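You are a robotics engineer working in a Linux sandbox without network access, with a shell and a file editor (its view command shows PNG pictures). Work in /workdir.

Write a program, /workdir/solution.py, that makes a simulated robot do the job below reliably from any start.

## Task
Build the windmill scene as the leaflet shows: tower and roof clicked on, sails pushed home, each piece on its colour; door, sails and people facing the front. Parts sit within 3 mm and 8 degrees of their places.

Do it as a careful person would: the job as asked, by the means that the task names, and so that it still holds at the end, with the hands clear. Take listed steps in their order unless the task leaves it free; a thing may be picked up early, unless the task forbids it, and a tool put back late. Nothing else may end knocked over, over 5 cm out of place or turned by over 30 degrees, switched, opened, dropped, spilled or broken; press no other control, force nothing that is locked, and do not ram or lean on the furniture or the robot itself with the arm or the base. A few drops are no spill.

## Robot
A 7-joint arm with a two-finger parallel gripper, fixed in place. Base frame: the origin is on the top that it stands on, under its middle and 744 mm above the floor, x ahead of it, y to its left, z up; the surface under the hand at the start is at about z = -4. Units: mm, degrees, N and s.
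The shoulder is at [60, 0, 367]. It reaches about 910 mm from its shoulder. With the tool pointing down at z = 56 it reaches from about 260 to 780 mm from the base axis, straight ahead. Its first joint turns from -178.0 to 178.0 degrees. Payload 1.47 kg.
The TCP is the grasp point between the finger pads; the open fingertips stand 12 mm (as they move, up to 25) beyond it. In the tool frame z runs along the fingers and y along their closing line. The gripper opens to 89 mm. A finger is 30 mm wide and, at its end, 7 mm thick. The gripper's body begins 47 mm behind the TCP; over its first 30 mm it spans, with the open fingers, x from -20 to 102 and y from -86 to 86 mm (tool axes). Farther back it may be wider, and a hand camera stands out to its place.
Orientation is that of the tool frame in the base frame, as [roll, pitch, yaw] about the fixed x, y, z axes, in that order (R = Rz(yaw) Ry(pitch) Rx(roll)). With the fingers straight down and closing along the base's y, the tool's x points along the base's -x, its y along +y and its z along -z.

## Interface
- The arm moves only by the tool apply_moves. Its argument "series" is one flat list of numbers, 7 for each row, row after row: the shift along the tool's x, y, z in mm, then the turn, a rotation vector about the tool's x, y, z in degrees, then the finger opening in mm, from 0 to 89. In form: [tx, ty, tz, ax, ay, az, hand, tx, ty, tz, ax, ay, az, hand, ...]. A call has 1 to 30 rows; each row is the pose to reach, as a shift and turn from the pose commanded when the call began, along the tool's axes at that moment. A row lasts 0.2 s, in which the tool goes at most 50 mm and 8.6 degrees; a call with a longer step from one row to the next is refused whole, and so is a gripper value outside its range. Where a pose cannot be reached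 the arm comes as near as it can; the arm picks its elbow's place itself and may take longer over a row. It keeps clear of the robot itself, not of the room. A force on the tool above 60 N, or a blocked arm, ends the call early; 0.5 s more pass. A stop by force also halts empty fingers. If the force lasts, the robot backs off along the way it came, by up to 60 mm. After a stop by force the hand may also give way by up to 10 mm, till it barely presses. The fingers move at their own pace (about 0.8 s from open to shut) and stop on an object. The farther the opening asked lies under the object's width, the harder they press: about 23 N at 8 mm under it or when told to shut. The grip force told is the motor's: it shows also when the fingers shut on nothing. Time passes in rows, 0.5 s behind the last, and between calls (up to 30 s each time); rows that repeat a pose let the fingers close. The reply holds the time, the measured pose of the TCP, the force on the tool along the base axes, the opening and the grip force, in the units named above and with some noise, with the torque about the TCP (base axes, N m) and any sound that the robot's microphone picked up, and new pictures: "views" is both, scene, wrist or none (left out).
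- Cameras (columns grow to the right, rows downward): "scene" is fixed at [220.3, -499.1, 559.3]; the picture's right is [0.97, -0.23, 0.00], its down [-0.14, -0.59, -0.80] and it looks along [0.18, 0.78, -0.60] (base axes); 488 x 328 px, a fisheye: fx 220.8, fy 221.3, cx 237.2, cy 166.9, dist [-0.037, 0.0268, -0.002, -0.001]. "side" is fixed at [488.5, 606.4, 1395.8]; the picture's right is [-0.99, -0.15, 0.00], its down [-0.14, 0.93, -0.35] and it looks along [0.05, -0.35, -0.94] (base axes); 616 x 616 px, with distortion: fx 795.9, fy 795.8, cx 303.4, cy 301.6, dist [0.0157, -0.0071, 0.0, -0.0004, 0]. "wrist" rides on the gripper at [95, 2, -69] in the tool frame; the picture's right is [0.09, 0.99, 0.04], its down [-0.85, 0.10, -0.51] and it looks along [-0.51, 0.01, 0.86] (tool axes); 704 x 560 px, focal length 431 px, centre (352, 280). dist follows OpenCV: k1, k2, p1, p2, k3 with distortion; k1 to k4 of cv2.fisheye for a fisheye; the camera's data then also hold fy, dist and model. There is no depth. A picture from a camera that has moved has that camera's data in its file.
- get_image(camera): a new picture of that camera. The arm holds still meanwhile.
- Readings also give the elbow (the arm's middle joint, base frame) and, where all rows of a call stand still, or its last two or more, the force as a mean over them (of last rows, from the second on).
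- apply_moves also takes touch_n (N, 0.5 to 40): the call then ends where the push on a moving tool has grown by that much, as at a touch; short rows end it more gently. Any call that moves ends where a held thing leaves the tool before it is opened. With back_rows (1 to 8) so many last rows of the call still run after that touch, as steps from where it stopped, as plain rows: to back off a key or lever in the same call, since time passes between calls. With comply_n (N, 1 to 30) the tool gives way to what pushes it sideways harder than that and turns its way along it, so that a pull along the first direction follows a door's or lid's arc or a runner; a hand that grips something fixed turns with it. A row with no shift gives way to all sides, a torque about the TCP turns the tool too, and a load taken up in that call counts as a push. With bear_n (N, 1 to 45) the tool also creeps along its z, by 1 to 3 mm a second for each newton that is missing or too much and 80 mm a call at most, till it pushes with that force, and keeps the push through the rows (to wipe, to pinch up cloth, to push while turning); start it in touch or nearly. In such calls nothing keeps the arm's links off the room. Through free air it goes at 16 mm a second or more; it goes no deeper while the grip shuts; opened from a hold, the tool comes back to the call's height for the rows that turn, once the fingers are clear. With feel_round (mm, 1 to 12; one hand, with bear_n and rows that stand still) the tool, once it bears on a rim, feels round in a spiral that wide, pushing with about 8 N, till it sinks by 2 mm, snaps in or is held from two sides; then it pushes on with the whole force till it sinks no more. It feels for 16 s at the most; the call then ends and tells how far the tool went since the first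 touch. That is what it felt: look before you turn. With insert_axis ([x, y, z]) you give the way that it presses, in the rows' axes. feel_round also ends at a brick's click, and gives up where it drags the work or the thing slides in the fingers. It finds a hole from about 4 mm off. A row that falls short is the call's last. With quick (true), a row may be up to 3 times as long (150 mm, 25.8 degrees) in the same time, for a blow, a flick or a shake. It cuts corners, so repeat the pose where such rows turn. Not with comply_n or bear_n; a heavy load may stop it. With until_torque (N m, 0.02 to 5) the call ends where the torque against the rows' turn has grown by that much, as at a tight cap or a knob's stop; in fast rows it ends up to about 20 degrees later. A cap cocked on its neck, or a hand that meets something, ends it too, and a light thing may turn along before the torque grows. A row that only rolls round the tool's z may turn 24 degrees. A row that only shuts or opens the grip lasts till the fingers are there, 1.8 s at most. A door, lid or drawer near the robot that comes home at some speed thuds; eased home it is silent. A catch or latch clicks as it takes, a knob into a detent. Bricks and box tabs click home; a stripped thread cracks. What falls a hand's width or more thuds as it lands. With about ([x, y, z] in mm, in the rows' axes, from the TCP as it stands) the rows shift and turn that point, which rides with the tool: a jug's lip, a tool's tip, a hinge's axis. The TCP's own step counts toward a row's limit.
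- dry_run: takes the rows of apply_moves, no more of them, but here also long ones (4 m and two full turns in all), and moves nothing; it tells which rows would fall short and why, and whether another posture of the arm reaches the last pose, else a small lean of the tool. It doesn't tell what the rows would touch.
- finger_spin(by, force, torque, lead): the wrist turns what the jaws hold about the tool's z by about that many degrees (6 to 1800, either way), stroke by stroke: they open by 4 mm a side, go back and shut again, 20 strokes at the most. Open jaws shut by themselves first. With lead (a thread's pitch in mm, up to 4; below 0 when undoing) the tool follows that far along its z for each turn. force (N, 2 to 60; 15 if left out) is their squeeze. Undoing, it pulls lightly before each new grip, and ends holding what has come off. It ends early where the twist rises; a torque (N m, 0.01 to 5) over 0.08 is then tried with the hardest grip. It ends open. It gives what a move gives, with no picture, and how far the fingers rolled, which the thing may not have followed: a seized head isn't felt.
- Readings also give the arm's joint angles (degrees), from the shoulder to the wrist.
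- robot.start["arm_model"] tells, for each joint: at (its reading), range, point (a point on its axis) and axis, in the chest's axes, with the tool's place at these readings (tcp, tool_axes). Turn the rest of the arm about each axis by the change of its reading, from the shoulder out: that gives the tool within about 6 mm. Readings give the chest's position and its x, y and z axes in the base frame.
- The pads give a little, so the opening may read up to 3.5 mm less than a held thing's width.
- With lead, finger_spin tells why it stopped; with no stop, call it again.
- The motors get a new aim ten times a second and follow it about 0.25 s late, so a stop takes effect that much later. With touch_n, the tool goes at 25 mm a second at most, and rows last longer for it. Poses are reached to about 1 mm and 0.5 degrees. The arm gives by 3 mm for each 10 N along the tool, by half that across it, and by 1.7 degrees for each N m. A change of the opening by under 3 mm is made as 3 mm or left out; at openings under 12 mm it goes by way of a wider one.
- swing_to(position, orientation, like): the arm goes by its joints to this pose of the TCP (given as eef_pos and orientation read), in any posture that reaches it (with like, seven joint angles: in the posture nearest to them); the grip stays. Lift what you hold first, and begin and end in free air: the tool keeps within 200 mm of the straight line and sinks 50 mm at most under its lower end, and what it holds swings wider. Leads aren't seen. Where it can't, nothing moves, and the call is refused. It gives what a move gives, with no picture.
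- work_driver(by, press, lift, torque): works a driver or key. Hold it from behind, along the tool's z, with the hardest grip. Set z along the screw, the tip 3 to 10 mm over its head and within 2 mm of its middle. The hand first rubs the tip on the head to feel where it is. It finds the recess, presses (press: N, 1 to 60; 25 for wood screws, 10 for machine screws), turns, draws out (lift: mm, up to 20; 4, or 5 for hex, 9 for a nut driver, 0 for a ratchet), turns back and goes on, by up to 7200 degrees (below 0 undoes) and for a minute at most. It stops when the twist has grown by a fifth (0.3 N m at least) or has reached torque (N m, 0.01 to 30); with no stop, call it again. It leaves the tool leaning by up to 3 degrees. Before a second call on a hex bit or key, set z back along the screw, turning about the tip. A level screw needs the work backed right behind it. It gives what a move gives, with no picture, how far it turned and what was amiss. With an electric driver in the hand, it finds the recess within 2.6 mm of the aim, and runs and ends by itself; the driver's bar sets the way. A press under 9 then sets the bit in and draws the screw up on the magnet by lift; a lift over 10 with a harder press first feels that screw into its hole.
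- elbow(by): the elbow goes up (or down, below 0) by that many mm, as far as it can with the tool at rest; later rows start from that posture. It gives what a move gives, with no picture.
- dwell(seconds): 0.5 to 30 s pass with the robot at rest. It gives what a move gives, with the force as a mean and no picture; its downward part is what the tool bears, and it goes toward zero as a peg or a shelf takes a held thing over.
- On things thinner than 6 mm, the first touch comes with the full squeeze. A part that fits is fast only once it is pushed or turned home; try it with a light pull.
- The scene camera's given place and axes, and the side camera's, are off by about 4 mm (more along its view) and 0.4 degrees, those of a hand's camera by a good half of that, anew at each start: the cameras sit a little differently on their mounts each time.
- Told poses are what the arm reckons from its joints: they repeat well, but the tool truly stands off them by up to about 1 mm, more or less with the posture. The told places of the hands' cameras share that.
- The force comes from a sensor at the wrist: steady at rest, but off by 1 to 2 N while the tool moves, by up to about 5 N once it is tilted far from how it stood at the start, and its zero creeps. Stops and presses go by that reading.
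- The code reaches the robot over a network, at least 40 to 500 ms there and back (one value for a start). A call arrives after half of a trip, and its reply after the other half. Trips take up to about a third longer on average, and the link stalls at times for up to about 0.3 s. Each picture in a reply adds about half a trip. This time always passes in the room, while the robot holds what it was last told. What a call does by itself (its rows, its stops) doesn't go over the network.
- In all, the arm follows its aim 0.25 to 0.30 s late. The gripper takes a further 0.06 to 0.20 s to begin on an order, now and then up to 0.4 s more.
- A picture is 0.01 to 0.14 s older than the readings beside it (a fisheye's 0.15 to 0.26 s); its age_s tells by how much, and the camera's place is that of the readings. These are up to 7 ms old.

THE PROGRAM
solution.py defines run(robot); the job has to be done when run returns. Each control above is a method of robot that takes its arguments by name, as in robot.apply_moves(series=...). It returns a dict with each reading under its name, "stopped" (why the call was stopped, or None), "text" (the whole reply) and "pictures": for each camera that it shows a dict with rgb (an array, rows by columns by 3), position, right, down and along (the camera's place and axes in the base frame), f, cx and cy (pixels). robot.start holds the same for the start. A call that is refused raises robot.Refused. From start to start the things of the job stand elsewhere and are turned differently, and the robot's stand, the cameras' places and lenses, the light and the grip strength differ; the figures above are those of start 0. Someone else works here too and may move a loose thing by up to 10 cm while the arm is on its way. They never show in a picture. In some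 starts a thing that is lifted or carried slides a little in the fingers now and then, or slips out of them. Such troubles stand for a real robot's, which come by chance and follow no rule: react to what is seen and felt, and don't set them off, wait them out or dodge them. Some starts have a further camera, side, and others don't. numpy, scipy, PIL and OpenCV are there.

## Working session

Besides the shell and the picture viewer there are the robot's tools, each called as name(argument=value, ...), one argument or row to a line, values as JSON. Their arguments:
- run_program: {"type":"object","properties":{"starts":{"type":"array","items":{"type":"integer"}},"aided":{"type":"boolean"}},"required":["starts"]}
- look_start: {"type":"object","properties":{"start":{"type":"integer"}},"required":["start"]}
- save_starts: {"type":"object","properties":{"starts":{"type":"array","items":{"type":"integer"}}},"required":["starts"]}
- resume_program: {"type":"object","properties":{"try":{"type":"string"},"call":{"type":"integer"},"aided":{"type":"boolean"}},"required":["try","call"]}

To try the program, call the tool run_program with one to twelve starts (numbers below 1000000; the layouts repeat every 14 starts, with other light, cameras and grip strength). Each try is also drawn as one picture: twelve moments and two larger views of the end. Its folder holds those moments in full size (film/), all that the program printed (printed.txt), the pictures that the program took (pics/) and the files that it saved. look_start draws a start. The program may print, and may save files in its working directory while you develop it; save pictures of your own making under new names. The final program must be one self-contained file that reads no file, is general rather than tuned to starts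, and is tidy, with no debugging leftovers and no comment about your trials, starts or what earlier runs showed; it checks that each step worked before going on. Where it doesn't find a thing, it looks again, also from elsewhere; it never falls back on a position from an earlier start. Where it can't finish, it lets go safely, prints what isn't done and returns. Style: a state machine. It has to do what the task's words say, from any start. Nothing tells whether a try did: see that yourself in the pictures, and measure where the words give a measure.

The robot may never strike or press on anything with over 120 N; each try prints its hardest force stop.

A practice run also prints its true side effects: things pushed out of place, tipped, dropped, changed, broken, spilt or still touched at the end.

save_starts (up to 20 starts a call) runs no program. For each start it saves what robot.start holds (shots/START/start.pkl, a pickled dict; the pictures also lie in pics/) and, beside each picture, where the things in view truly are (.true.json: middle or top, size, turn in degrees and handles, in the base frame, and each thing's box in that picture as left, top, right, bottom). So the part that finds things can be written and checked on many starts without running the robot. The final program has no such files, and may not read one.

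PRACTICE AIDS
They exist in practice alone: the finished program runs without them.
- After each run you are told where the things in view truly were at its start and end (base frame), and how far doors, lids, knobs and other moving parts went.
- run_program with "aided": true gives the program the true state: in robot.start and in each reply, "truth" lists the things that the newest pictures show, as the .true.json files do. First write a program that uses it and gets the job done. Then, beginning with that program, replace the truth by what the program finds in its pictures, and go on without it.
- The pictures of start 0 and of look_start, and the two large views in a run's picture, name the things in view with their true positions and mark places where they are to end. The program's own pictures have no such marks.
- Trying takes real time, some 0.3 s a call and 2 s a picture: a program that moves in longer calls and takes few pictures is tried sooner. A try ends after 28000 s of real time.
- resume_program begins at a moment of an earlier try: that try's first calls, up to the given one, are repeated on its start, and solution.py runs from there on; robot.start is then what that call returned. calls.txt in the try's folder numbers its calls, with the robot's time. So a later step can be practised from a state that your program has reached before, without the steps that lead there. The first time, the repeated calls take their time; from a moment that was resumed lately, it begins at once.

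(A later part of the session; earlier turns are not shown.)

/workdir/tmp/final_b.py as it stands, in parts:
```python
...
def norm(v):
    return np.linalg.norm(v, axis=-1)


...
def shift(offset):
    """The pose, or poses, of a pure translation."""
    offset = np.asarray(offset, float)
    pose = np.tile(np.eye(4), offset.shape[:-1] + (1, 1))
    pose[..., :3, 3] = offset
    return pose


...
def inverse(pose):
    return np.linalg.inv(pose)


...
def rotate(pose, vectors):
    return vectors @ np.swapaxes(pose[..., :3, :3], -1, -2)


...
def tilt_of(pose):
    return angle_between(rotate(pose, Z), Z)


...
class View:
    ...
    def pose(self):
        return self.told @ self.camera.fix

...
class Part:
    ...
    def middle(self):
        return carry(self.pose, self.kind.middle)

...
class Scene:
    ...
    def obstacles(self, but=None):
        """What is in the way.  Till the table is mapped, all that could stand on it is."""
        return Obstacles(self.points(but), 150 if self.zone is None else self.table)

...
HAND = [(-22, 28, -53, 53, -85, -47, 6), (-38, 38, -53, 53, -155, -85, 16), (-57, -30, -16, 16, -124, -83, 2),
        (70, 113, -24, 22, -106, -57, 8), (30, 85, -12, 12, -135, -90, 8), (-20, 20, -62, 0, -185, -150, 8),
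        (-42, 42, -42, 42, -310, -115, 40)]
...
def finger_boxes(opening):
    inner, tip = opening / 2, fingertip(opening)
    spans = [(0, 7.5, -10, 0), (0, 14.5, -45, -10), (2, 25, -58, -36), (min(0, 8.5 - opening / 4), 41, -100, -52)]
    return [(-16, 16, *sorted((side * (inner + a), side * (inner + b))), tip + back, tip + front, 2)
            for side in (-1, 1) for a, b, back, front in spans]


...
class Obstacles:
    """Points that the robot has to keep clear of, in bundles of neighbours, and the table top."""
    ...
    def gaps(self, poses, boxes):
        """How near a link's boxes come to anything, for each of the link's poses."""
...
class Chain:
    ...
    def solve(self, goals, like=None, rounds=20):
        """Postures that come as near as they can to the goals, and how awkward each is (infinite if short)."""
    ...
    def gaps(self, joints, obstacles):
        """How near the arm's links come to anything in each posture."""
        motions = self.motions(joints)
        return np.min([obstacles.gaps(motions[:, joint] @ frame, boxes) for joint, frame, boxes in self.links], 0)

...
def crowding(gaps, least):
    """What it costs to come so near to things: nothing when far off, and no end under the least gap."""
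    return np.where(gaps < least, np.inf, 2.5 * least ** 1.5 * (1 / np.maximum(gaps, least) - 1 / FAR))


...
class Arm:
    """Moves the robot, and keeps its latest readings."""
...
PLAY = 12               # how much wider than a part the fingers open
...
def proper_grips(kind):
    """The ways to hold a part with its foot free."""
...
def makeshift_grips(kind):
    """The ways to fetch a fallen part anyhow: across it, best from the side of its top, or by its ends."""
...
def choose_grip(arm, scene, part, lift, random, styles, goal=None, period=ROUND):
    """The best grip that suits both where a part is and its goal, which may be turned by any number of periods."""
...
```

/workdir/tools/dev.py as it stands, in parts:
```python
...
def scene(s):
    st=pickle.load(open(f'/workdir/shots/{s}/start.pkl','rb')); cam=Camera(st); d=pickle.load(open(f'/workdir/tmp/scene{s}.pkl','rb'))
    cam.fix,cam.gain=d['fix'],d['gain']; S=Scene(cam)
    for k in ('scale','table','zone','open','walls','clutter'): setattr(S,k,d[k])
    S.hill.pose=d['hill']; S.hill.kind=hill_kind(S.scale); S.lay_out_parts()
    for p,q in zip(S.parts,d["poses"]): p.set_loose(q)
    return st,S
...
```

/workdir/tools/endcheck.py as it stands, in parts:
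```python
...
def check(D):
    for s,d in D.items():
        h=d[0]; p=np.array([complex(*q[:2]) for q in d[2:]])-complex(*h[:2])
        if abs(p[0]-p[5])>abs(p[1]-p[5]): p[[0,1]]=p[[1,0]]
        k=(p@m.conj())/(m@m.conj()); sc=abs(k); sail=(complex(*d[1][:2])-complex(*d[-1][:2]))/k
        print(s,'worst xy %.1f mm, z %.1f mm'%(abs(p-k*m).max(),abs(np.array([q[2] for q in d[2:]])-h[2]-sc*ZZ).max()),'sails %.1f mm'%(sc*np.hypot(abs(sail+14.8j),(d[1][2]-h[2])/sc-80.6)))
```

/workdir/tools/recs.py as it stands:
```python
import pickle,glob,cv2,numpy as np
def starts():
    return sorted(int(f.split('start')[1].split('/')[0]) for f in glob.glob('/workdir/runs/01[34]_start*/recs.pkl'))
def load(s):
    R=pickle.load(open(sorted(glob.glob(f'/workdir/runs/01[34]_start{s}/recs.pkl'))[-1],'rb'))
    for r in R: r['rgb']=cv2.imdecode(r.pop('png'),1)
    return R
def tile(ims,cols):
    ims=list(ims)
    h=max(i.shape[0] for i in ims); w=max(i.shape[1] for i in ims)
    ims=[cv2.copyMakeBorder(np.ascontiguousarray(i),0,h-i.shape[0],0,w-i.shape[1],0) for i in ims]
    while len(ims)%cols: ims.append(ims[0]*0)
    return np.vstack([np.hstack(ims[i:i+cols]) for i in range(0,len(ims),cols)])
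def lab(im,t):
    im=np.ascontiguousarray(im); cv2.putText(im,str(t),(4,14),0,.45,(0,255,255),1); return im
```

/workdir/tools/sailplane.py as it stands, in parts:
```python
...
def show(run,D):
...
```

```bash
cd /workdir && cat src/30_scene.py
```

```text
# ---------------------------------------------------------------- the scene

NOMINAL_SCALE = 1.72
FOUND, CONFIRMED = 0.43, 0.3    # the least quality of a sighting anywhere, and of one where a thing is expected
HANDY_REACH = 480
STEP = 5
LEAFLET_CELLS, LEAFLET_DEPTH = (360 // STEP, 480 // STEP), 215
PLAN = np.float32(lattice((-300, 1000, STEP), (-800, 1000, STEP), (0, 0, 1)).reshape(261, 361, 3))


class Camera:
    """The wrist camera, and what was learnt about the error of its mount and its colour cast."""

    def __init__(self, start):
        self.mount = inverse(pose_in(start)) @ camera_pose(start["pictures"]["wrist"])
        self.fix, self.gain, self.cast, self.likeness = np.eye(4), np.ones(3), np.zeros(3), likeness_table()

    def balance(self, views, place):
        """Takes the commonest tint round a place for the table's."""
        colours = []
        for view in views:
            points = carry(inverse(view.pose), PLAN[norm(PLAN - place * [1, 1, 0]) < 400])
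            colours.append(cv2.blur(view.rgb, (5, 5)).reshape(-1, 3)[view.index(points[view.shows(points)])])
        colours = np.vstack(colours)
        colours = colours[::1 + len(colours) // 800]
        tint = tone_of(colours)[:, 1:]
        alike = norm(tint[:, None] - tint) < 0.035
        votes = alike.sum(1) * np.exp(-0.5 * (norm(tint - TONES[TABLE, 1:]) / 0.2) ** 2)
        self.gain = COLOURS["table"] / colours[alike[votes.argmax()]].mean(0)

    def learn_cast(self, views, parts):
        """The table's own colour varies, so that the balance leaves all paints off alike.  Large parts tell how far."""
        casts = [np.vstack([view.cast_on(part.shape, part.kind.paints[0], part.pose) for view in views])
                 for part in parts]
        self.cast = sum(np.median(cast, 0) for cast in casts) / (len(casts) + 0.4)
        self.likeness = likeness_table(self.cast)


class Part:
    """One part of the kit: where it belongs on its host, and where it was last seen, unless it is in the hand."""

    def __init__(self, name, kind, host=None, seat=None):
        self.name, self.kind, self.host, self.seat = name, kind, host, seat
        self.pose, self.lost, self.tries = None, True, 0
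        self.front_seen = self.seated = self.clicked = self.done = False

    @property
    def shape(self):
        """What shows of it: not what is in its seat, nor the axle of sails that rest on it."""
        return self.kind.seated if self.seated or self.kind.spins else self.kind.shape

    @property
    def middle(self):
        return carry(self.pose, self.kind.middle)

    @property
    def points(self):
        return carry(self.pose, self.kind.hull)

    def lose(self):
        self.lost, self.done = True, False

    def set_loose(self, pose):
        self.pose = pose
        self.lost = self.front_seen = self.seated = self.clicked = self.done = False

    def alike(self, pose):
        """All poses in which it looks as in this one."""
        return pose @ turn(Z, np.arange(0, 360, self.kind.period))


def blurred(plan, width):
    return cv2.GaussianBlur(np.float32(plan), (0, 0), width / STEP)


def opened(plan, cells):
    return cv2.morphologyEx(np.uint8(plan), cv2.MORPH_OPEN, np.ones(cells, np.uint8)) > 0


def best_span(gains, shortest=1, longest=np.inf):
    """The slice of the gains that has the greatest sum."""
    sums = np.r_[0, np.cumsum(gains)]
    first, last = np.indices((len(sums), len(sums)))
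    totals = np.where((last - first >= shortest) & (last - first <= longest), sums[last] - sums[first], -np.inf)
    return slice(*np.unravel_index(totals.argmax(), totals.shape))


def tally(views, points, paint):
    """In how many views each point is seen, and in how many it looks like the paint."""
    counts = np.zeros((2, *points.shape[:-1]))
    for view in views:
        counts += view.sample(carry(np.float32(inverse(view.pose)), np.float32(points)), paint)
    return counts


def plan_of(views, points, paint):
    """How like the paint each point looks, on average over the views."""
    seen, like = tally(views, points, paint)
    return like / (seen + 0.3)


def cell_at(points):
    cells = np.clip((points[..., :2] - PLAN[0, 0, :2]) / STEP + 0.5, 0, np.subtract(PLAN.shape[:2], 1))
    return tuple(np.moveaxis(cells.astype(np.int16), -1, 0))


def quality_of(sighting):
    return sighting.quality


def showing(views, point):
    return [view for view in views if view.shows(carry(inverse(view.pose), point + 12 * SIGHTS)).any()]


class Scene:
    """What the pictures have told about the table, the hill and the parts."""

    def __init__(self, camera):
        self.camera, self.scale, self.table = camera, NOMINAL_SCALE, 0.0
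        self.hill, self.parts = Part("hill", hill_kind(NOMINAL_SCALE)), []
        self.zone = self.open = None
        self.walls = self.clutter = np.zeros((0, 3))

    def known(self, but=None):
        return [part for part in (self.hill, *self.parts) if part.pose is not None and part is not but]

    def neighbours(self, part):
        return [other for other in self.known(part) if other.host and not other.lost]

    def guests(self, part):
        return [other for other in self.parts if other.seated and other.host is part]

    def lost(self):
        return {part for part in (self.hill, *self.parts) if part.lost}

    def over_hill(self, points, margin=0):
        if self.hill.pose is None:
            return np.zeros(np.shape(points)[:-1], bool)
        return (abs(carry(inverse(self.hill.pose), points)) < self.hill.kind.hull.max(0) + margin)[..., :2].all(-1)

    def ground(self, points):
        """The height of what a loose thing rests on at these places."""
        return self.table + HILL_TOP * self.scale * self.over_hill(points)

    def points(self, but=None):
        return np.vstack([STAND, self.walls, self.clutter, *(part.points for part in self.known(but))])

    def obstacles(self, but=None):
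        """What is in the way.  Till the table is mapped, all that could stand on it is."""
        return Obstacles(self.points(but), 150 if self.zone is None else self.table)

    def can_take(self, part):
        """Whether the part's seat is ready for it."""
        return part.host is self.hill or part.host.done

    def goal(self, part, like=None):
        """Where a part belongs; of the turns that look alike, the one nearest to a given pose."""
        goal = part.host.pose @ part.seat
        if tilt_of(goal) < 45:
            goal = shift(origin(goal)) @ turn(Z, yaw_of(self.hill.pose))
        if like is None:
            return goal
        spin = yaw_of(inverse(goal) @ like)
        return goal @ turn(Z, spin if part.kind.period == ROUND else spin - wrap(spin, part.kind.period))

    def parking_place(self, near):
        """A place on the table with room all round, in easy reach."""
        free = np.uint8(self.open)
        free[cell_at(self.points())] = 0
        room = STEP * cv2.distanceTransform(free, cv2.DIST_L2, 5)
        stretch = abs(norm(PLAN) - HANDY_REACH)
        merit = np.minimum(room, 130) - stretch ** 2 / 500 - norm(PLAN - near) / 15
        return PLAN[np.unravel_index(np.where(room > 45, merit, -np.inf).argmax(), room.shape)] + self.table * Z

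    def move(self, part, pose):
        """Gives a part a new pose, and takes along what is seated in it."""
        for guest in self.guests(part):
            self.move(guest, pose @ inverse(part.pose) @ guest.pose)
        part.pose, part.lost = pose, False

    def watch(self, view):
        """Nothing is in the way, and no loose part is still there, where a new picture shows the bare table."""
        self.carve([view])
        for part in self.known()[1:]:
            seen, bare = tally([view], part.points, TABLE).mean(1)
            if not (part.seated or part.lost) and seen > 0.5 and bare > 0.7 * seen:
                part.lose()

    def unhidden(self, views, part, place):
        """The views of a place, with the other parts that stand before it covered."""
        others = self.neighbours(part)
        if part is self.hill:
            return [view.behind((other.shape, other.pose) for other in others) for view in views]
        return showing([view.behind((other.shape, other.pose) for other in others
                                    if norm(other.middle - origin(view.pose)) < norm(place - origin(view.pose)))
                        for view in showing(views, place)], place)

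    def blobs(self, part, views, height, size):
        """The places on the ground above which a patch of the part's main paints shows, likeliest first."""
        ground = PLAN + self.ground(PLAN)[..., None] * Z
        share = np.zeros(PLAN.shape[:2])
        share[self.zone] = sum(plan_of(views, ground[self.zone] + height * Z, paint) for paint in part.kind.paints)
        share[~self.open] *= 0.3
        if part.pose is None:
            share[self.over_hill(PLAN, 12)] *= 0.3
        else:
            share /= 1 + (norm(PLAN - part.middle) / 220) ** 2
        for other in self.neighbours(part):
            share[cell_at(other.points[other.points[:, 2] < 70])] = 0
        contrast = blurred(share, size) - blurred(share, 3 * size)
        peaks = (contrast == cv2.dilate(contrast, np.ones((7, 7)))) & (contrast > max(0.015, 0.15 * contrast.max()))
        return ground[peaks][np.argsort(-contrast[peaks])[:5]]

    def guesses(self, part, views):
        """The poses that look most like a part, anywhere in view."""
        kind, guesses = part.kind, []
        size = 5 if kind.spins else kind.radius / 2
        for tilt, rests in zip(kind.tilts, kind.rests):
            jitter = [size / 2, size / 2, *([4, 5, 5] if tilt and part.tries > 1 else [2, 2, 2]), 8]
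            for place in self.blobs(part, views, carry(rests, kind.middle)[:, 2].min(), size):
                clear = self.unhidden(views, part, place)
                pose, score = climb(part.shape, clear, shift(place) @ rests, kind.middle, jitter)
                if score > 0.25 and not self.taken(part, pose):
                    guesses.append((score, pose))
        return [pose for _, pose in sorted(guesses, key=lambda guess: -guess[0])[:4 + min(part.tries, 4)]]

    def taken(self, part, pose):
        """Whether another part is known to be just there."""
        return any(norm(other.middle - carry(pose, part.kind.middle)) < 22 for other in self.neighbours(part))

    def search(self, part, views):
        """Looks for a part where it was and anywhere in view.  Tells whether it was found."""
        def within(mm, sighting):
            return not part.lost and norm(carry(sighting.pose, part.kind.middle) - part.middle) < mm

        guesses = self.guesses(part, views) + ([] if part.pose is None else [part.pose])
        fits = [self.fit_loose(part, views, guess) for guess in guesses]
        best = max((fit for fit in fits if not self.taken(part, fit.pose)), default=Sighting(None, 0),
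                   key=lambda fit: fit.quality * (1.3 if within(60, fit) else 1))
        if best.quality and 60 < tilt_of(best.pose) < 120:
            end_for_end = twisted(best.pose, np.r_[0, 0, 0, 180 * Z], shift(carry(best.pose, part.kind.height / 2 * Z)))
            best = max(best, self.fit_loose(part, views, end_for_end), key=quality_of)
        found = best.quality > FOUND or (best.quality > CONFIRMED and within(12, best))
        if found:
            clicked = part.clicked
            part.set_loose(best.pose)
            if self.can_take(part) and self.sits_well(part, 10, 360):
                part.seated, part.clicked = True, clicked
        return found

    def fit_loose(self, part, views, pose):
        """Sharpens the pose of a loose part.  One that nearly stands is taken to stand; sails rest anyhow."""
        kind, spread = part.kind, [5, 5, 3, 4, 4, 6]
        middle = carry(pose, kind.middle)
        if tilt_of(pose) < 15 and not kind.spins:
            pose = shift([*middle[:2], self.ground(middle)]) @ turn(Z, yaw_of(pose))
            spread = [5, 5, 0.5 if len(views) > 1 else FIXED, FIXED, FIXED, 4]
        views = self.unhidden(views, part, middle)
        return max((sight(part.shape, views, pose, shift(middle), spread, reaches)
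                    for reaches in ((5, 3, 2), (18, 12, 8, 5, 3, 2))), key=quality_of)

    def find_top(self, part, views):
        """Turns the pose of the well, whose ends have the same outline, to where its water shows."""
        views, over = self.unhidden(views, part, part.middle), part.pose @ shift(part.kind.height * Z) @ turn(X, 180)
        part.pose = max(part.pose, over, key=lambda pose: sum(basin_evidence(part.kind, view, pose) for view in views))

    def find_front(self, part, views):
        """Turns a part's pose to where the marks of its front show.  Tells whether they do."""
        turns = np.arange(-180, 180, 4)
        views, poses = self.unhidden(views, part, part.middle), part.pose @ turn(Z, turns)
        evidence = sum((front_evidence(part.kind, view, poses) for view in views), np.zeros(len(poses)))
        best = evidence.argmax()
        if evidence[best] < 0.05 / (1 + part.tries):
            return False
        if not part.seated or abs(turns[best]) > (6 if part.kind.press else 20):
            part.pose = sight(part.shape, views, poses[best], poses[best], [1, 1, FIXED, FIXED, FIXED, 5]).pose
        return True

    def refit(self, part, views):
        """Measures anew where the hill stands, and the mill up to this part.  Tells whether they are still there."""
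        if part.host and not self.refit(part.host, views):
            return False
        views, pose = self.unhidden(views, part, part.middle), upright(part.pose)
        reaches, least_seen = ((5, 3, 2), 0.3) if part.host else ((10, 5, 3, 2), 0.06)
        pose, quality = sight(part.shape, views, pose, pose, [2, 2, 0.5, FIXED, FIXED, 1], reaches, least_seen)
        if quality > CONFIRMED:
            self.move(part, pose)
        return quality > CONFIRMED or part.clicked

    def measure_seated(self, part, views):
        """Finds how a part sits in its seat, and tells whether it is there.  What it bears hides how it is turned."""
        views, mouth = self.unhidden(views, part, part.middle), part.pose @ shift(part.kind.sunk * Z)
        spread = [1, 1, 1, FIXED, FIXED, FIXED] if self.guests(part) else [1, 1, 1, 1, 1, 4]
        pose, quality = max((sight(part.shape, views, pose, mouth, spread, (8, 5, 3, 2))
                             for pose in spun(part.kind, part.pose)), key=quality_of)
        if quality > CONFIRMED:
            self.move(part, pose)
        return quality > CONFIRMED

    def sits_well(self, part, mm, degrees):
        """Whether a part is so near its place.  It can't be in too deep, and may stand proud till it is pressed."""
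        error = inverse(self.goal(part, part.pose)) @ part.pose
        offset = carry(error, part.kind.middle) - part.kind.middle
        offset[2] = max(offset[2] - (1.5 if part.kind.press and not part.clicked else 0), offset[2] / 4)
        return norm(offset) < mm and abs(turn_of(error)).max() < degrees

    def find_hill(self, views):
        """Tries the pattern of the hill's coloured spots at every place and turn; gives the best pose."""
        top = PLAN + (self.table + (HILL_TOP + SPOT_FLOOR) / 2 * self.scale) * Z
        plaster = blurred(plan_of(views, top, PAINT["plaster"]), 20)
        places, turns = PLAN[blurred(plaster, 30) >= 0.5 * plaster.max()], turn(Z, np.arange(0, 360, 4))
        scores = 0
        for at, paint in SPOTS.values():
            spots = np.sqrt(blurred(plan_of(views, top, PAINT[paint]), 7) * plaster)
            scores += spots[cell_at(places + np.float32(rotate(turns, self.scale * np.r_[at, 0]))[:, None])]
        best_turn, best_place = np.unravel_index(scores.argmax(), scores.shape)
        return shift(places[best_place] + self.table * Z) @ turns[best_turn]

    def search_hill(self, views):
        """Looks for the hill where it was and anywhere in view, and follows it if it has clearly moved."""
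        hill, clear = self.hill, self.unhidden(views, self.hill, self.hill.middle)
        pose, quality = max((sight(hill.shape, clear, guess, guess, [9, 9, FIXED, FIXED, FIXED, 5], (16, 8, 4, 2))
                             for guess in (hill.pose, self.find_hill(views))), key=quality_of)
        if quality > FOUND and norm(carry(pose, hill.kind.hull) - hill.points).max() > 4:
            self.move(hill, pose)
        hill.lost = False

    def measure_hill(self, views, reaches):
        """Finds the hill's pose and size together with the error of the camera's mount."""
        views = self.unhidden(views, self.hill, self.hill.middle)
        told = np.array([view.told for view in views])
        pose = upright(self.hill.pose)

        def unpacked(numbers):
            hill = shift(numbers[:3]) @ pose @ turn(Z, numbers[3])
            return hill, 1 + numbers[4] / 100, shift(numbers[5:8]) @ turn(numbers[8:])

        def frames_for(numbers):
            hill, stretch, fix = unpacked(numbers)
            return inverse(told @ fix) @ hill @ np.diag([stretch, stretch, stretch, 1])

        fit = fit_outline(self.hill.shape, views, frames_for, [9, 9, 6, 5, 6, 1.5, 1.5, 3, 0.2, 0.2, 0.2], reaches)
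        self.hill.pose, stretch, self.camera.fix = unpacked(fit.numbers)
        self.scale, self.table = self.scale * stretch, self.hill.pose[2, 3]
        self.hill.kind = hill_kind(self.scale)
        return fit.support

    def bareness(self, views, grid):
        """Above zero where a grid lies on the table, below where it lies on something else, zero where unseen."""
        ground = grid + self.table * Z
        seen, bare = tally(views, ground, TABLE)
        return np.where(self.over_hill(ground, 15), 0.3, np.minimum((bare - 0.3 * seen) / (seen + 0.01), 0.3))

    def table_frame(self, views):
        """A frame whose x points across the table to its back, and whose y runs along it."""
        bare = blurred(self.bareness(views, PLAN), 7)
        fall = np.stack(np.gradient(bare), -1)
        brink = (norm(fall) > 0.03) & (norm(PLAN) < 900)
        votes = [np.histogram(PLAN[brink] @ way, 800, (0, 800), weights=fall[brink] @ way[:2])[0]
                 for way in heading(np.arange(360))]
        lines = cv2.GaussianBlur(np.array(votes), (25, 1), 4) ** 2
        angles = lines.reshape(4, 90, -1).sum((0, 2)).argmax() + np.array([[0, 180], [90, 270]])
        extents = np.percentile(heading(angles) @ PLAN[bare > 0.25].T, 97, axis=2)
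        across = extents.sum(1).argmin()
        return turn(Z, angles[across, extents[across].argmax()])

    def map_table(self, views):
        """Finds the table top and the leaflet that leans at its back.  The fence is right behind the leaflet."""
        frame, depths, lanes = self.table_frame(views), PLAN[:, 0, 0], PLAN[0, :, 1]
        bare = self.bareness(views, carry(frame, PLAN))
        low, high = lanes[best_span(bare[abs(depths - 250) < 120].sum(0))][[0, -1]]
        bare *= (lanes >= low) & (lanes <= high)
        bands, rows = cv2.blur(bare, (1, 9)), np.flatnonzero(abs(depths - 450) < 130)
        steps = bands[rows - 5] - 2 * bands[rows + 4] - 0.3
        spans = [best_span(step, *LEAFLET_CELLS) for step in steps]
        best = np.argmax([step[span].sum() for step, span in zip(steps, spans)])
        front, foot = depths[best_span(bare.sum(1)).start], depths[rows[best]]
        first, last = lanes[spans[best]][[0, -1]]
        back = foot + LEAFLET_DEPTH
        face = lattice((foot - 8, foot - 8, 1), (first - 10, last + 10, 10), (0, 290, 10))
        beside = lattice((front, back, 30), (-700, 1000, 30), (100, 100, 1))
        beside = beside[(beside[:, 1] < low - 60) | (beside[:, 1] > high + 60)]
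        beside[beside[:, 0] > foot, 2] = 290
        fence = lattice((back, back, 1), (-700, 900, 25), (0, 800, 25))
        self.walls = carry(frame, np.vstack([face + face[:, 2:] / np.sqrt(3) * X, beside, fence])) + self.table * Z
        depth, lane, _ = np.moveaxis(carry(inverse(frame), PLAN), -1, 0)
        self.zone = (depth > front) & (depth < back - 25) & (lane > low) & (lane < high) & (abs(norm(PLAN) - 575) < 450)
        self.open = self.zone & ((depth < foot) | (lane < first) | (lane > last))

    def map_clutter(self, views):
        """Takes whatever else hides the table for something in the way."""
        seen, bare = tally([self.without_kit(view) for view in views], PLAN + self.table * Z, TABLE)
        feet = PLAN[opened(self.open & (seen > 0) & (bare < 0.1), (3, 3))][::2]
        self.clutter = (feet[:, None] + (self.table + np.arange(5, 51, 9))[:, None] * Z).reshape(-1, 3)
        self.carve(views)

    def without_kit(self, view):
        return view.behind((part.shape, part.pose) for part in self.known())

    def carve(self, views):
        """Nothing is in the way where the table shows through."""
        self.clutter = self.clutter[tally(views, self.clutter, TABLE)[1] < 0.3]

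    def lay_out_parts(self):
        """Lists the parts in the leaflet's order, each with its seat, at the size that the hill has."""
        kinds, scale, earlier = part_kinds(self.scale), self.scale, self.parts
        tower = Part("tower", kinds["tower"], self.hill, shift(scale * np.r_[SOCKET, 7]))
        roof = Part("roof", kinds["roof"], tower, shift(scale * 67 * Z))
        sails = Part("sail cross", kinds["sails"], roof, shift(scale * np.array([0, 6.2, 13.6])) @ turn(X, 90))
        self.parts = [tower, roof, sails] + [Part(name, kinds[name], self.hill, shift(scale * np.r_[at, SPOT_FLOOR]))
                                             for name, (at, _) in SPOTS.items()]
        for part, same in zip(self.parts, earlier):
            part.pose, part.lost = same.pose, same.lost
```

```bash
cd /workdir && cat > tools/t65.py <<'EOF'
from dev import *
st,S=scene(25)
class R: start=st
arm=Arm(R); p=S.parts[2]
rng=np.random.default_rng(0)
base=p.pose.copy()
print('walls',S.walls.shape,'clutter',S.clutter.shape)
for d in (30,40,47,60,80,100):
    p.pose=shift(np.array([10,47,0])*d/47)@base
    near=S.walls[norm(S.walls[:,:2]-p.middle[:2]).argmin()]; nc=S.clutter[norm(S.clutter[:,:2]-p.middle[:2]).argmin()]
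    out=[d,round(norm(p.middle[:2])),'wall',norm(near[:2]-p.middle[:2]).round(),'clutter',norm(nc[:2]-p.middle[:2]).round()]
    W=S.walls
    out.append(choose_grip(arm,S,p,90*Z,rng,proper_grips).cost)
    S.walls=W[norm(W[:,:2]-p.middle[:2])>300]
    out.append(choose_grip(arm,S,p,90*Z,rng,proper_grips).cost)
    S.walls=W
    print(*out)
EOF
cd tools && python t65.py
```

```text
walls (4606, 3) clutter (1314, 3)
30 875 wall 145.0 clutter 43.0 5.9209543835519165 5.9209543835519165
40 885 wall 146.0 clutter 53.0 inf inf
47 892 wall 148.0 clutter 60.0 inf inf
60 904 wall 152.0 clutter 73.0 inf inf
80 924 wall 153.0 clutter 93.0 inf inf
100 944 wall 133.0 clutter 114.0 inf inf
```

View /workdir/runs/046_start165/film.png

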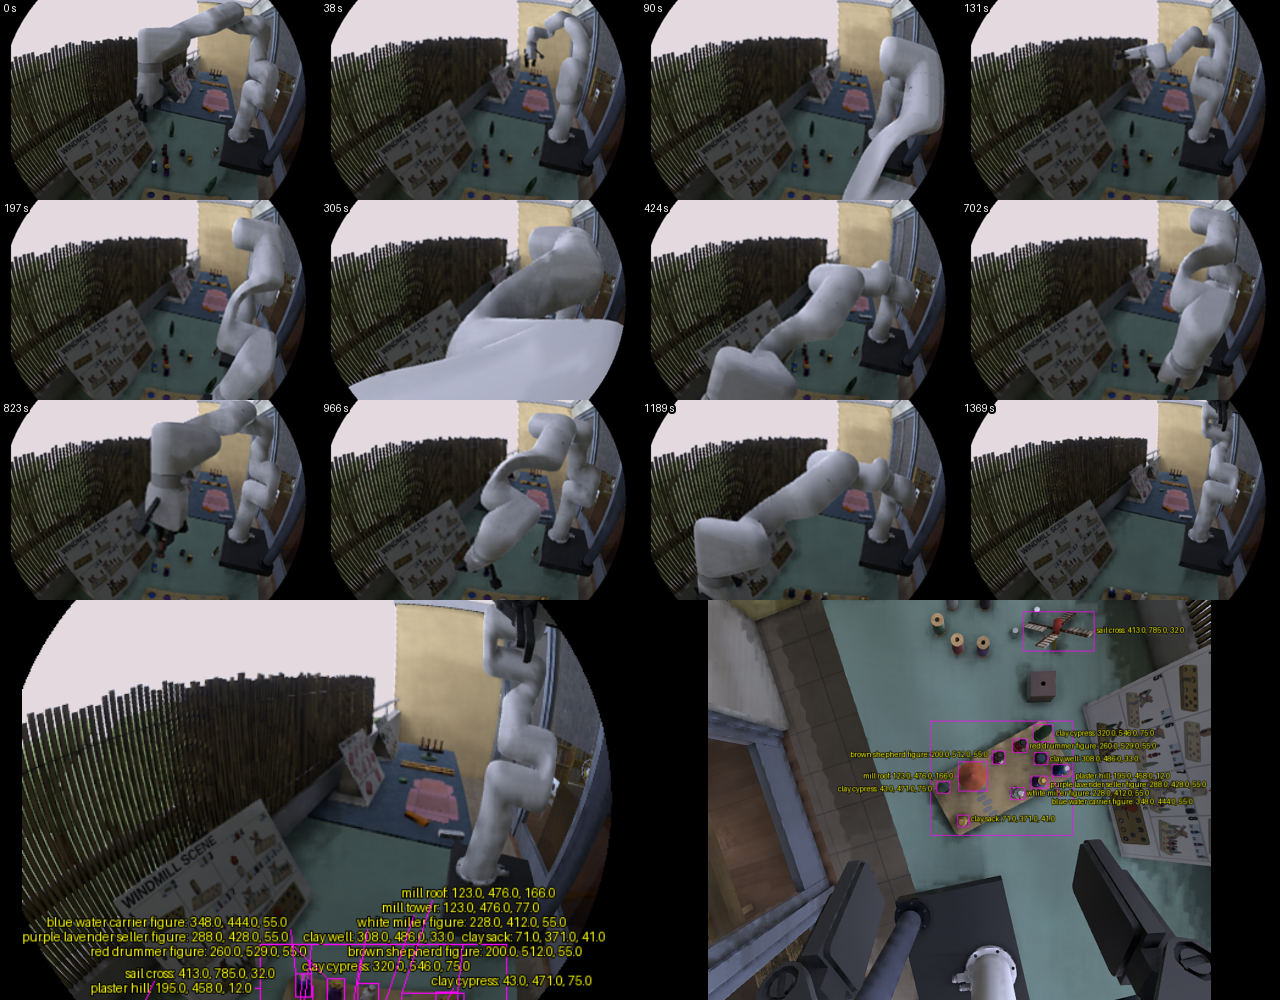

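```bash
cd /workdir && cat > tools/t66.py <<'EOF'
from dev import *
st,S=scene(25)
class R: start=st
arm=Arm(R); p=S.parts[2]
rng=np.random.default_rng(0)
base=p.pose.copy()
print(arm.chain.limits)
for d in (30,47,70):
    p.pose=shift(np.array([10,47,0])*d/47)@base; ob=S.obstacles(p); itself=Obstacles(p.kind.hull,-np.inf); lift=90*Z
    print('d',d)
    rows=[]
    for poses,dis,w in list(proper_grips(p.kind))+list(makeshift_grips(p.kind)):
        tools=p.pose@poses
        c0=dis+crowding(itself.gaps(poses,HAND),2); c1=(rotate(tools,Y)@Z/.15)**2
        near=np.ones(len(poses),bool)
        for share in (0,.3,.6):
            near&=itself.gaps(inverse(p.pose)@shift(share*lift)@tools,finger_boxes(w+(PLAY if share else PLAY/2)))>=.5
        n0=itself.gaps(poses,finger_boxes(w+PLAY/2))>=.5
        ok=np.isfinite(c0)&n0
        if not ok.any(): continue
        lo,ls=arm.chain.solve(tools[ok]); hi,hs=arm.chain.solve(shift(lift)@tools[ok],lo,6)
        g=arm.chain.gaps(lo,ob); gf=ob.gaps(tools[ok],finger_boxes(w+PLAY)); gh=ob.gaps(tools[ok],HAND)
        for i,k in enumerate(np.flatnonzero(ok)):
            if np.isfinite(ls[i]): rows.append((c0[k]+c1[k]+ls[i],c0[k],c1[k],near[k],ls[i],hs[i],g[i],gf[i],gh[i],180-tilt_of(tools[k]),*lo[i]))
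    for r in sorted(rows)[:8]: print('  ',np.array(r,float))
EOF
cd tools && python t66.py
```

```text
[[-175. -116. -175.   -3. -175.  -95. -175.]
 [ 175.  118.  175.  181.  175.  178.  175.]]
d 30
   [  4.78   3.59   0.03   1.     1.15   0.4   30.    21.3   -0.18  38.93  62.39  86.05   8.57  35.92  10.19  21.32 149.77]
   [  4.88   3.73   0.03   1.     1.12   0.32  30.    21.3   30.    38.93  62.4   86.06   8.51  35.9   10.09  21.28 -30.09]
   [ 5.3   3.19  1.39  1.    0.71  0.26 30.   28.9  30.   41.23 69.92 84.94 -7.58 39.36 -7.58 15.67  5.59]
   [  6.48   4.87   0.03   1.     1.59   0.43  30.    24.68   2.26  38.93  62.68  86.92   8.2   33.76  10.18  22.57 150.19]
   [  6.71   5.13   0.03   1.     1.56   0.34  30.    24.68  30.    38.93  62.69  86.94   8.15  33.73  10.08  22.53 -29.68]
   [ 6.87  4.62  1.39  1.    0.86  0.28 30.   30.   30.   41.23 69.79 85.53 -7.33 37.7  -7.68 16.73  5.47]
   [  6.98   2.85   0.03   1.     4.11   0.46  30.    26.71   2.9   38.93  63.14  89.2    7.66  29.34  10.2   24.66 150.74]
   [ 7.15  5.19  1.39  1.    0.57  0.24 30.   26.86 30.   41.23 70.15 83.84 -7.87 41.62 -7.45 14.53  5.72]
d 47
   [  9.09   8.32   0.03   0.     0.73   0.44  28.53  -2.   -28.41  53.92  50.16  93.48  36.56  47.99  -2.3   -5.03 132.97]
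   [  9.59   8.83   0.03   0.     0.73   0.43  28.37  -2.    -6.    53.92  50.21  93.49  36.41  47.95  -2.44  -5.08 -46.75]
   [ 10.53   8.4    1.39   0.     0.73   0.38  15.33  -3.58 -32.81  55.79  71.34  92.49  -5.42  45.3   19.83 -13.54 158.09]
   [ 10.98   9.14   1.39   0.     0.44   0.21  15.15  -3.58  -6.78  55.79  71.64  92.   -10.61  47.04   8.4  -13.86  -6.27]
   [ 11.48   7.21   0.03   0.     4.24   1.19  -4.03  -2.   -47.85  68.91  44.09 112.12  78.33  42.67 -22.7   -9.25 107.46]
   [ 11.62   9.     0.72   0.     1.89   1.04  30.    -3.88 -63.54  69.71  47.52  99.85  47.94  33.43  55.68  21.21  65.2 ]
   [  11.67    9.05    0.72    0.      1.9     1.04   30.     -3.88  -11.21   69.71   47.53   99.88   48.02   33.39   55.63   21.1  -114.81]
   [ 11.75   7.46   0.03   0.     4.26   1.18  -4.37  -2.   -15.5   68.91  44.17 112.13  78.28  42.54 -22.9   -9.3  -72.27]
d 70
```

```bash
cd /workdir && cat tools/endcheck.py tools/sailplane.py; for s in 164 166 167; do echo == $s; cat runs/046_start$s/printed.txt; done; python - <<'EOF'
import cv2
for s in (164,166,167):
    im=cv2.imread(f'/workdir/runs/046_start{s}/film.png')[600:]
    cv2.imwrite(f'/workdir/tmp/end{s}.png',cv2.resize(im,None,fx=1.55,fy=1.55,interpolation=cv2.INTER_CUBIC))
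EOF
```

```text
import numpy as np
F=-1.25
S={'lc':(-80.9,29.3),'rc':(80.9,29.3),'shep':(10.5,29.3+F),'drum':(45.7,29.3+F),'well':(65.6,-1.1),'sack':(-80.9,-29.3),'mill':(10.5,-29.3+F),'lav':(45.7,-29.3+F),'wat':(80.9,-29.3+F),'tower':(-36.5,20.5),'roof':(-36.5,20.5)}
m=np.array([complex(*v) for v in S.values()]); ZZ=np.array([35.7,35.7,24.1,24.1,11.7,16.4,24.1,24.1,24.1,36.5,87])
def check(D):
    for s,d in D.items():
        h=d[0]; p=np.array([complex(*q[:2]) for q in d[2:]])-complex(*h[:2])
        if abs(p[0]-p[5])>abs(p[1]-p[5]): p[[0,1]]=p[[1,0]]
        k=(p@m.conj())/(m@m.conj()); sc=abs(k); sail=(complex(*d[1][:2])-complex(*d[-1][:2]))/k
        print(s,'worst xy %.1f mm, z %.1f mm'%(abs(p-k*m).max(),abs(np.array([q[2] for q in d[2:]])-h[2]-sc*ZZ).max()),'sails %.1f mm'%(sc*np.hypot(abs(sail+14.8j),(d[1][2]-h[2])/sc-80.6)))
import sys,glob,json,cv2,numpy as np
def show(run,D):
    ims=[]
    for s,(yaw,c) in D.items():
        a=np.radians(yaw); x=np.array([np.cos(a),np.sin(a),0]); fr=np.array([np.sin(a),-np.cos(a),0]); c=np.array(c)+12.5*fr
        u,v=np.meshgrid(np.linspace(-100,100,300),np.linspace(100,-100,300)); P=c+u[...,None]*x+v[...,None]*[0,0,1]; best=None
        for f in sorted(glob.glob('runs/%s_start%d/pics/*_wrist.png'%(run,s)))[-4:]:
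            j=json.load(open(f[:-3]+'json')); d=P-j['position']; z=d@j['along']; mx=j['cx']+j['f']*(d@j['right'])/z; my=j['cy']+j['f']*(d@j['down'])/z
            e=j['position']-c; sc=abs(e@fr)/np.linalg.norm(e)*(1 if e@fr>0 else .5)*((mx>0)&(mx<704)&(my>0)&(my<560)).mean()
            if best is None or sc>best[0]: best=(sc,cv2.remap(cv2.imread(f),np.float32(mx),np.float32(my),cv2.INTER_CUBIC))
        im=np.uint8(255*(best[1]/255.)**.7)
        for k in range(20,280,14): cv2.circle(im,(k,k),1,(0,255,0),-1); cv2.circle(im,(k,299-k),1,(0,255,0),-1)
        cv2.putText(im,str(s),(120,20),0,.6,(0,255,255),2); ims.append(im)
    while len(ims)%4: ims.append(ims[0]*0)
    cv2.imwrite('tmp/last.png',np.vstack([np.hstack(ims[i:i+4]) for i in range(0,len(ims),4)]))
== 164
The scene is built.
== 166
The scene is built.
== 167
The scene is built.
```

View /workdir/tmp/end164.png

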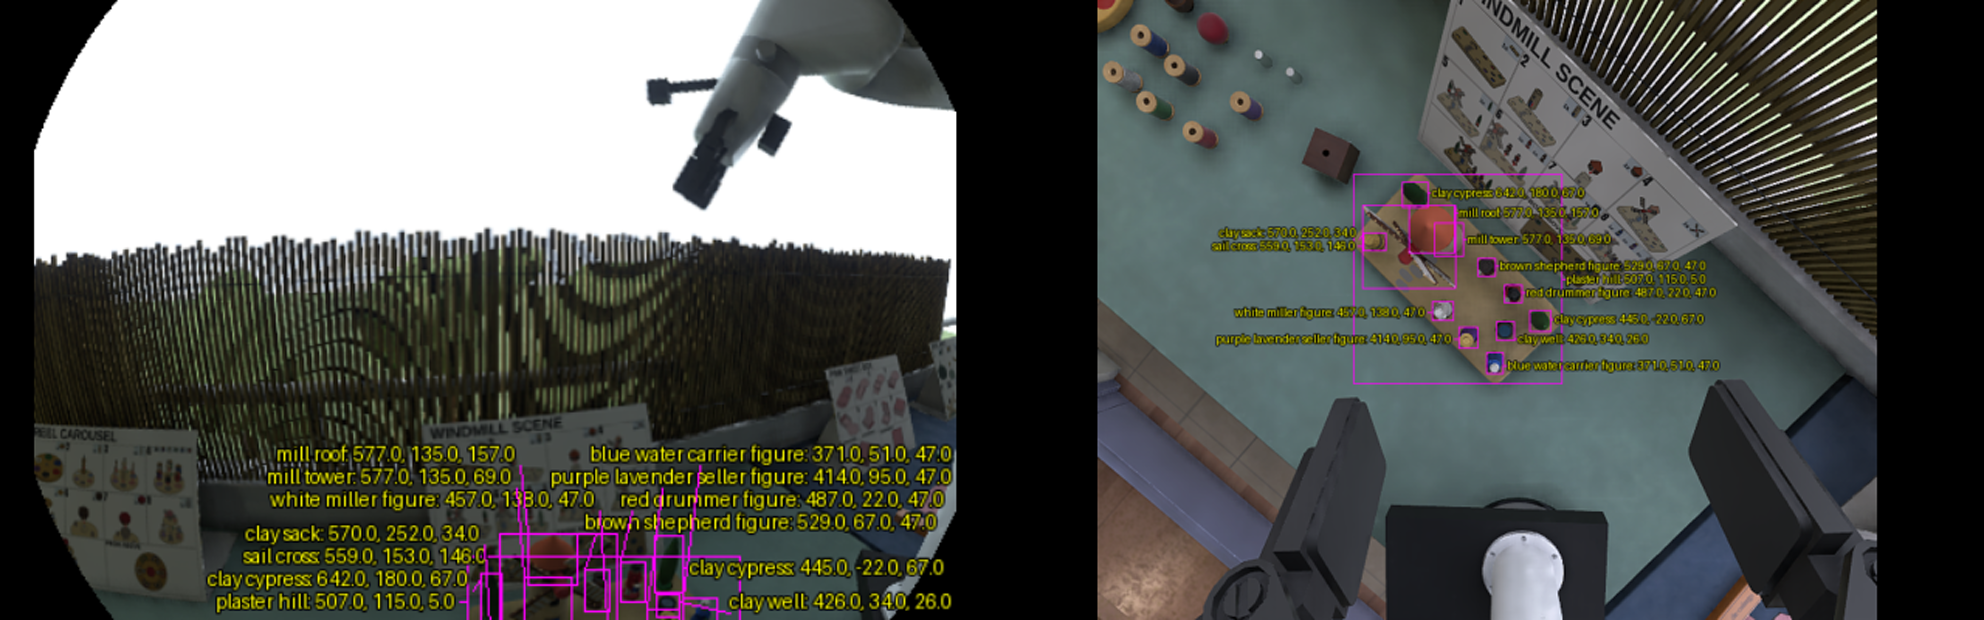

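View /workdir/tmp/end166.png

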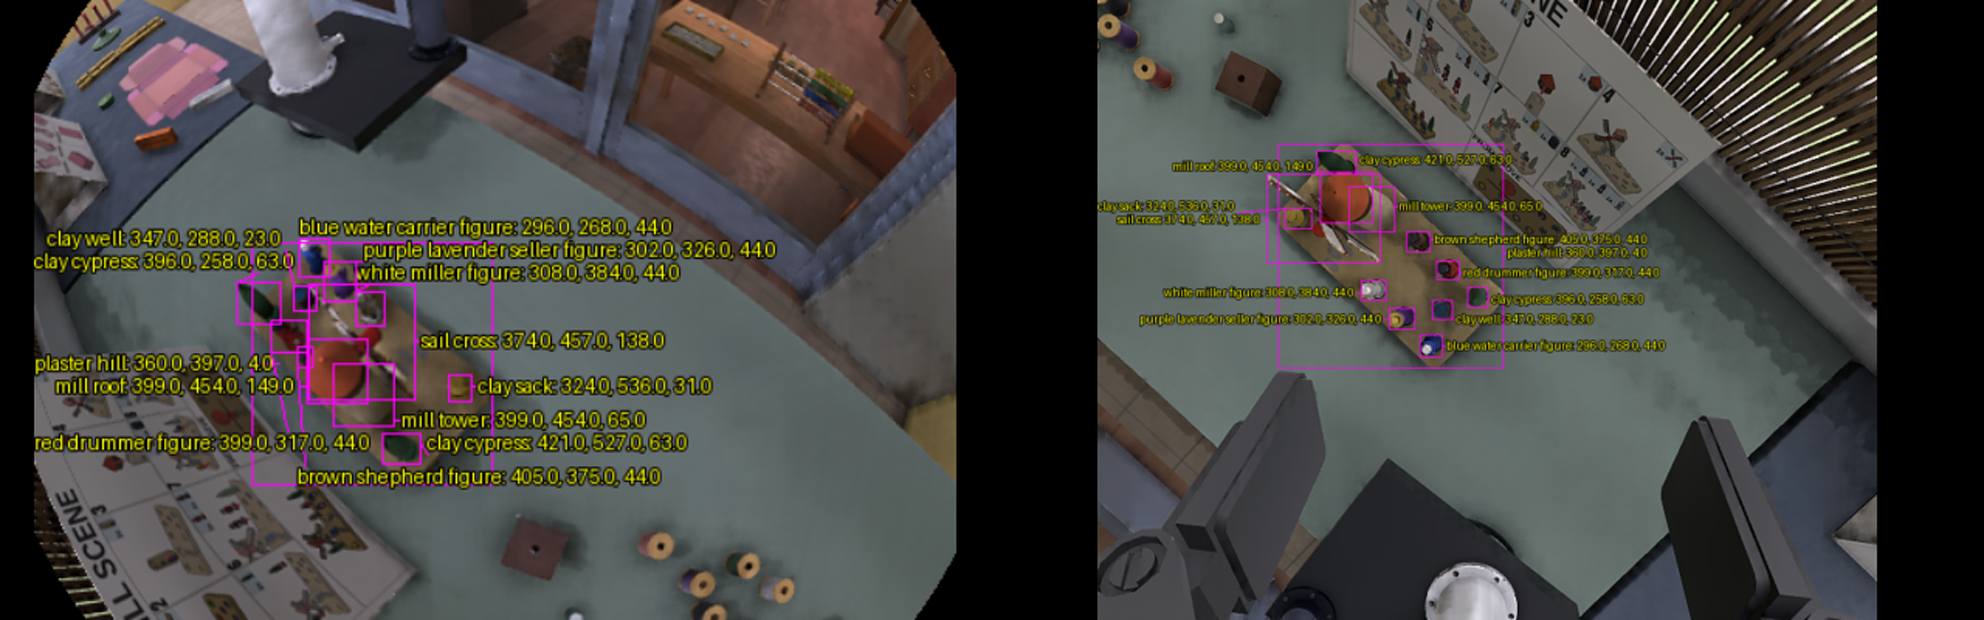

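View /workdir/tmp/end167.png

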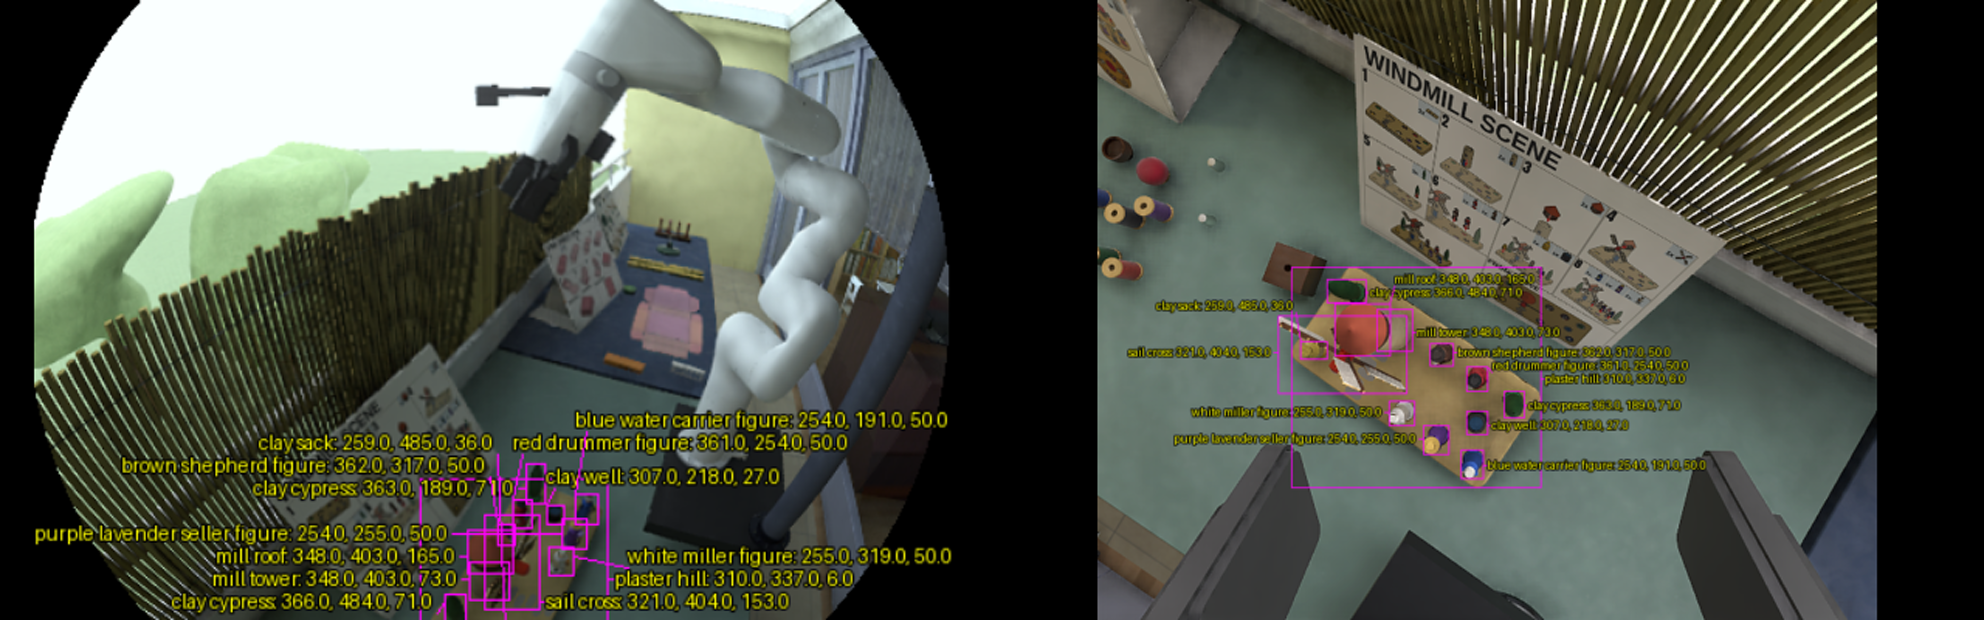

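```bash
cd /workdir && python - <<'EOF'
import sys; sys.path.insert(0,'tools')
import numpy as np
from endcheck import check
from sailplane import show
D={164:[(507,115,5),(559,153,146),(642,180,67),(445,-22,67),(529,67,47),(487,22,47),(426,34,26),(570,252,34),(457,138,47),(414,95,47),(371,51,47),(577,135,69),(577,135,157)],
166:[(360,397,4),(374,457,138),(421,527,63),(396,258,63),(405,375,44),(399,317,44),(347,288,23),(324,536,31),(308,384,44),(302,326,44),(296,268,44),(399,454,65),(399,454,149)],
167:[(310,337,6),(321,404,153),(366,484,71),(363,189,71),(362,317,50),(361,254,50),(307,218,27),(259,485,36),(255,319,50),(254,255,50),(254,191,50),(348,403,73),(348,403,165)]}
check(D)
show('046',{s:(np.degrees(np.arctan2(d[3][1]-d[2][1],d[3][0]-d[2][0])),d[1]) for s,d in D.items()})
EOF
grep -nE "open\(|pickle|json|truth|imread|imwrite|trial|TODO" solution.py; grep -n "print(" solution.py; for d in runs/043_start* runs/044_start* runs/046_start*; do cmp -s $d/solution.py solution.py && echo "$d: $(tr '\n' '|' < $d/printed.txt | cut -c1-230)"; done
```

```text
164 worst xy 1.9 mm, z 0.6 mm sails 0.6 mm
166 worst xy 0.9 mm, z 0.5 mm sails 0.9 mm
167 worst xy 1.4 mm, z 0.8 mm sails 0.9 mm
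1777:                print(f"{state.name.lower()}: {setback}")
2229:            print(f"finish: {setback}")
2231:        print(f"Not done: {', '.join(undone)}." if undone else "The scene is built.")
runs/043_start140: seat: the sail cross does not go in|seat: there is no clear way for the arm|The scene is built.|
runs/043_start141: The scene is built.|
runs/043_start142: pick: the part slipped from the fingers|pick: the fingers did not close on the well|inspect: the well is no longer where it was|The scene is built.|
runs/043_start143: The scene is built.|
runs/043_start144: inspect: the roof is no longer where it was|The scene is built.|
runs/043_start145: The scene is built.|
runs/043_start146: The scene is built.|
runs/043_start147: pick: the part slipped from the fingers|The scene is built.|
runs/043_start148: The scene is built.|
runs/043_start149: pick: the fingers did not close on the sack|inspect: the sack is no longer where it was|The scene is built.|
runs/043_start150: pick: the fingers did not close on the well|inspect: the well is no longer where it was|The scene is built.|
runs/043_start151: pick: the part slipped from the fingers|The scene is built.|
runs/044_start152: seat: the hill is no longer where it was|The scene is built.|
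runs/044_start153: The scene is built.|
runs/044_start154: seat: the sail cross does not go in|pick: the part slipped from the fingers|The scene is built.|
runs/044_start155: The scene is built.|
runs/044_start156: pick: the part slipped from the fingers|inspect: the sack is no longer where it was|The scene is built.|
runs/044_start157: inspect: the roof is no longer where it was|The scene is built.|
runs/044_start158: seat: the part slipped from the fingers|The scene is built.|
runs/044_start159: inspect: the well is no longer where it was|The scene is built.|
runs/044_start160: seat: the part slipped from the fingers|The scene is built.|
runs/044_start161: The scene is built.|
runs/044_start162: The scene is built.|
runs/044_start163: The scene is built.|
runs/046_start164: The scene is built.|
runs/046_start165: pick: the part slipped from the fingers|shove: there is no room to get at the sail cross|shove: there is no room to get at the sail cross|shove: there is no room to get at the sail cross|shove: there is no room to get at the sail 
runs/046_start166: The scene is built.|
runs/046_start167: The scene is built.|
```

View /workdir/tmp/last.png

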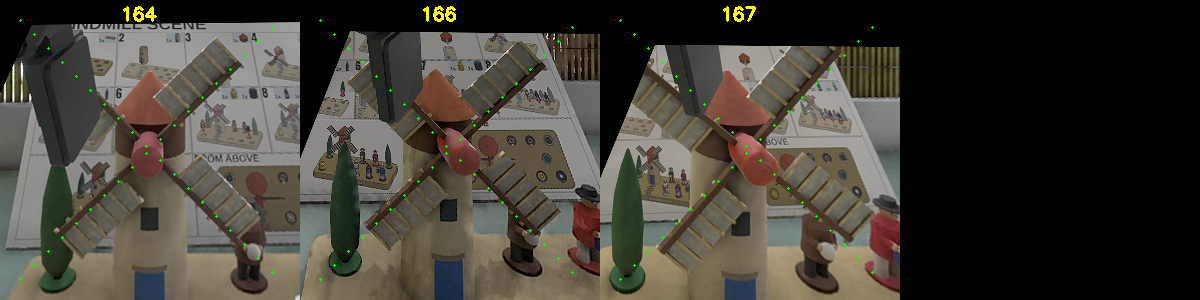

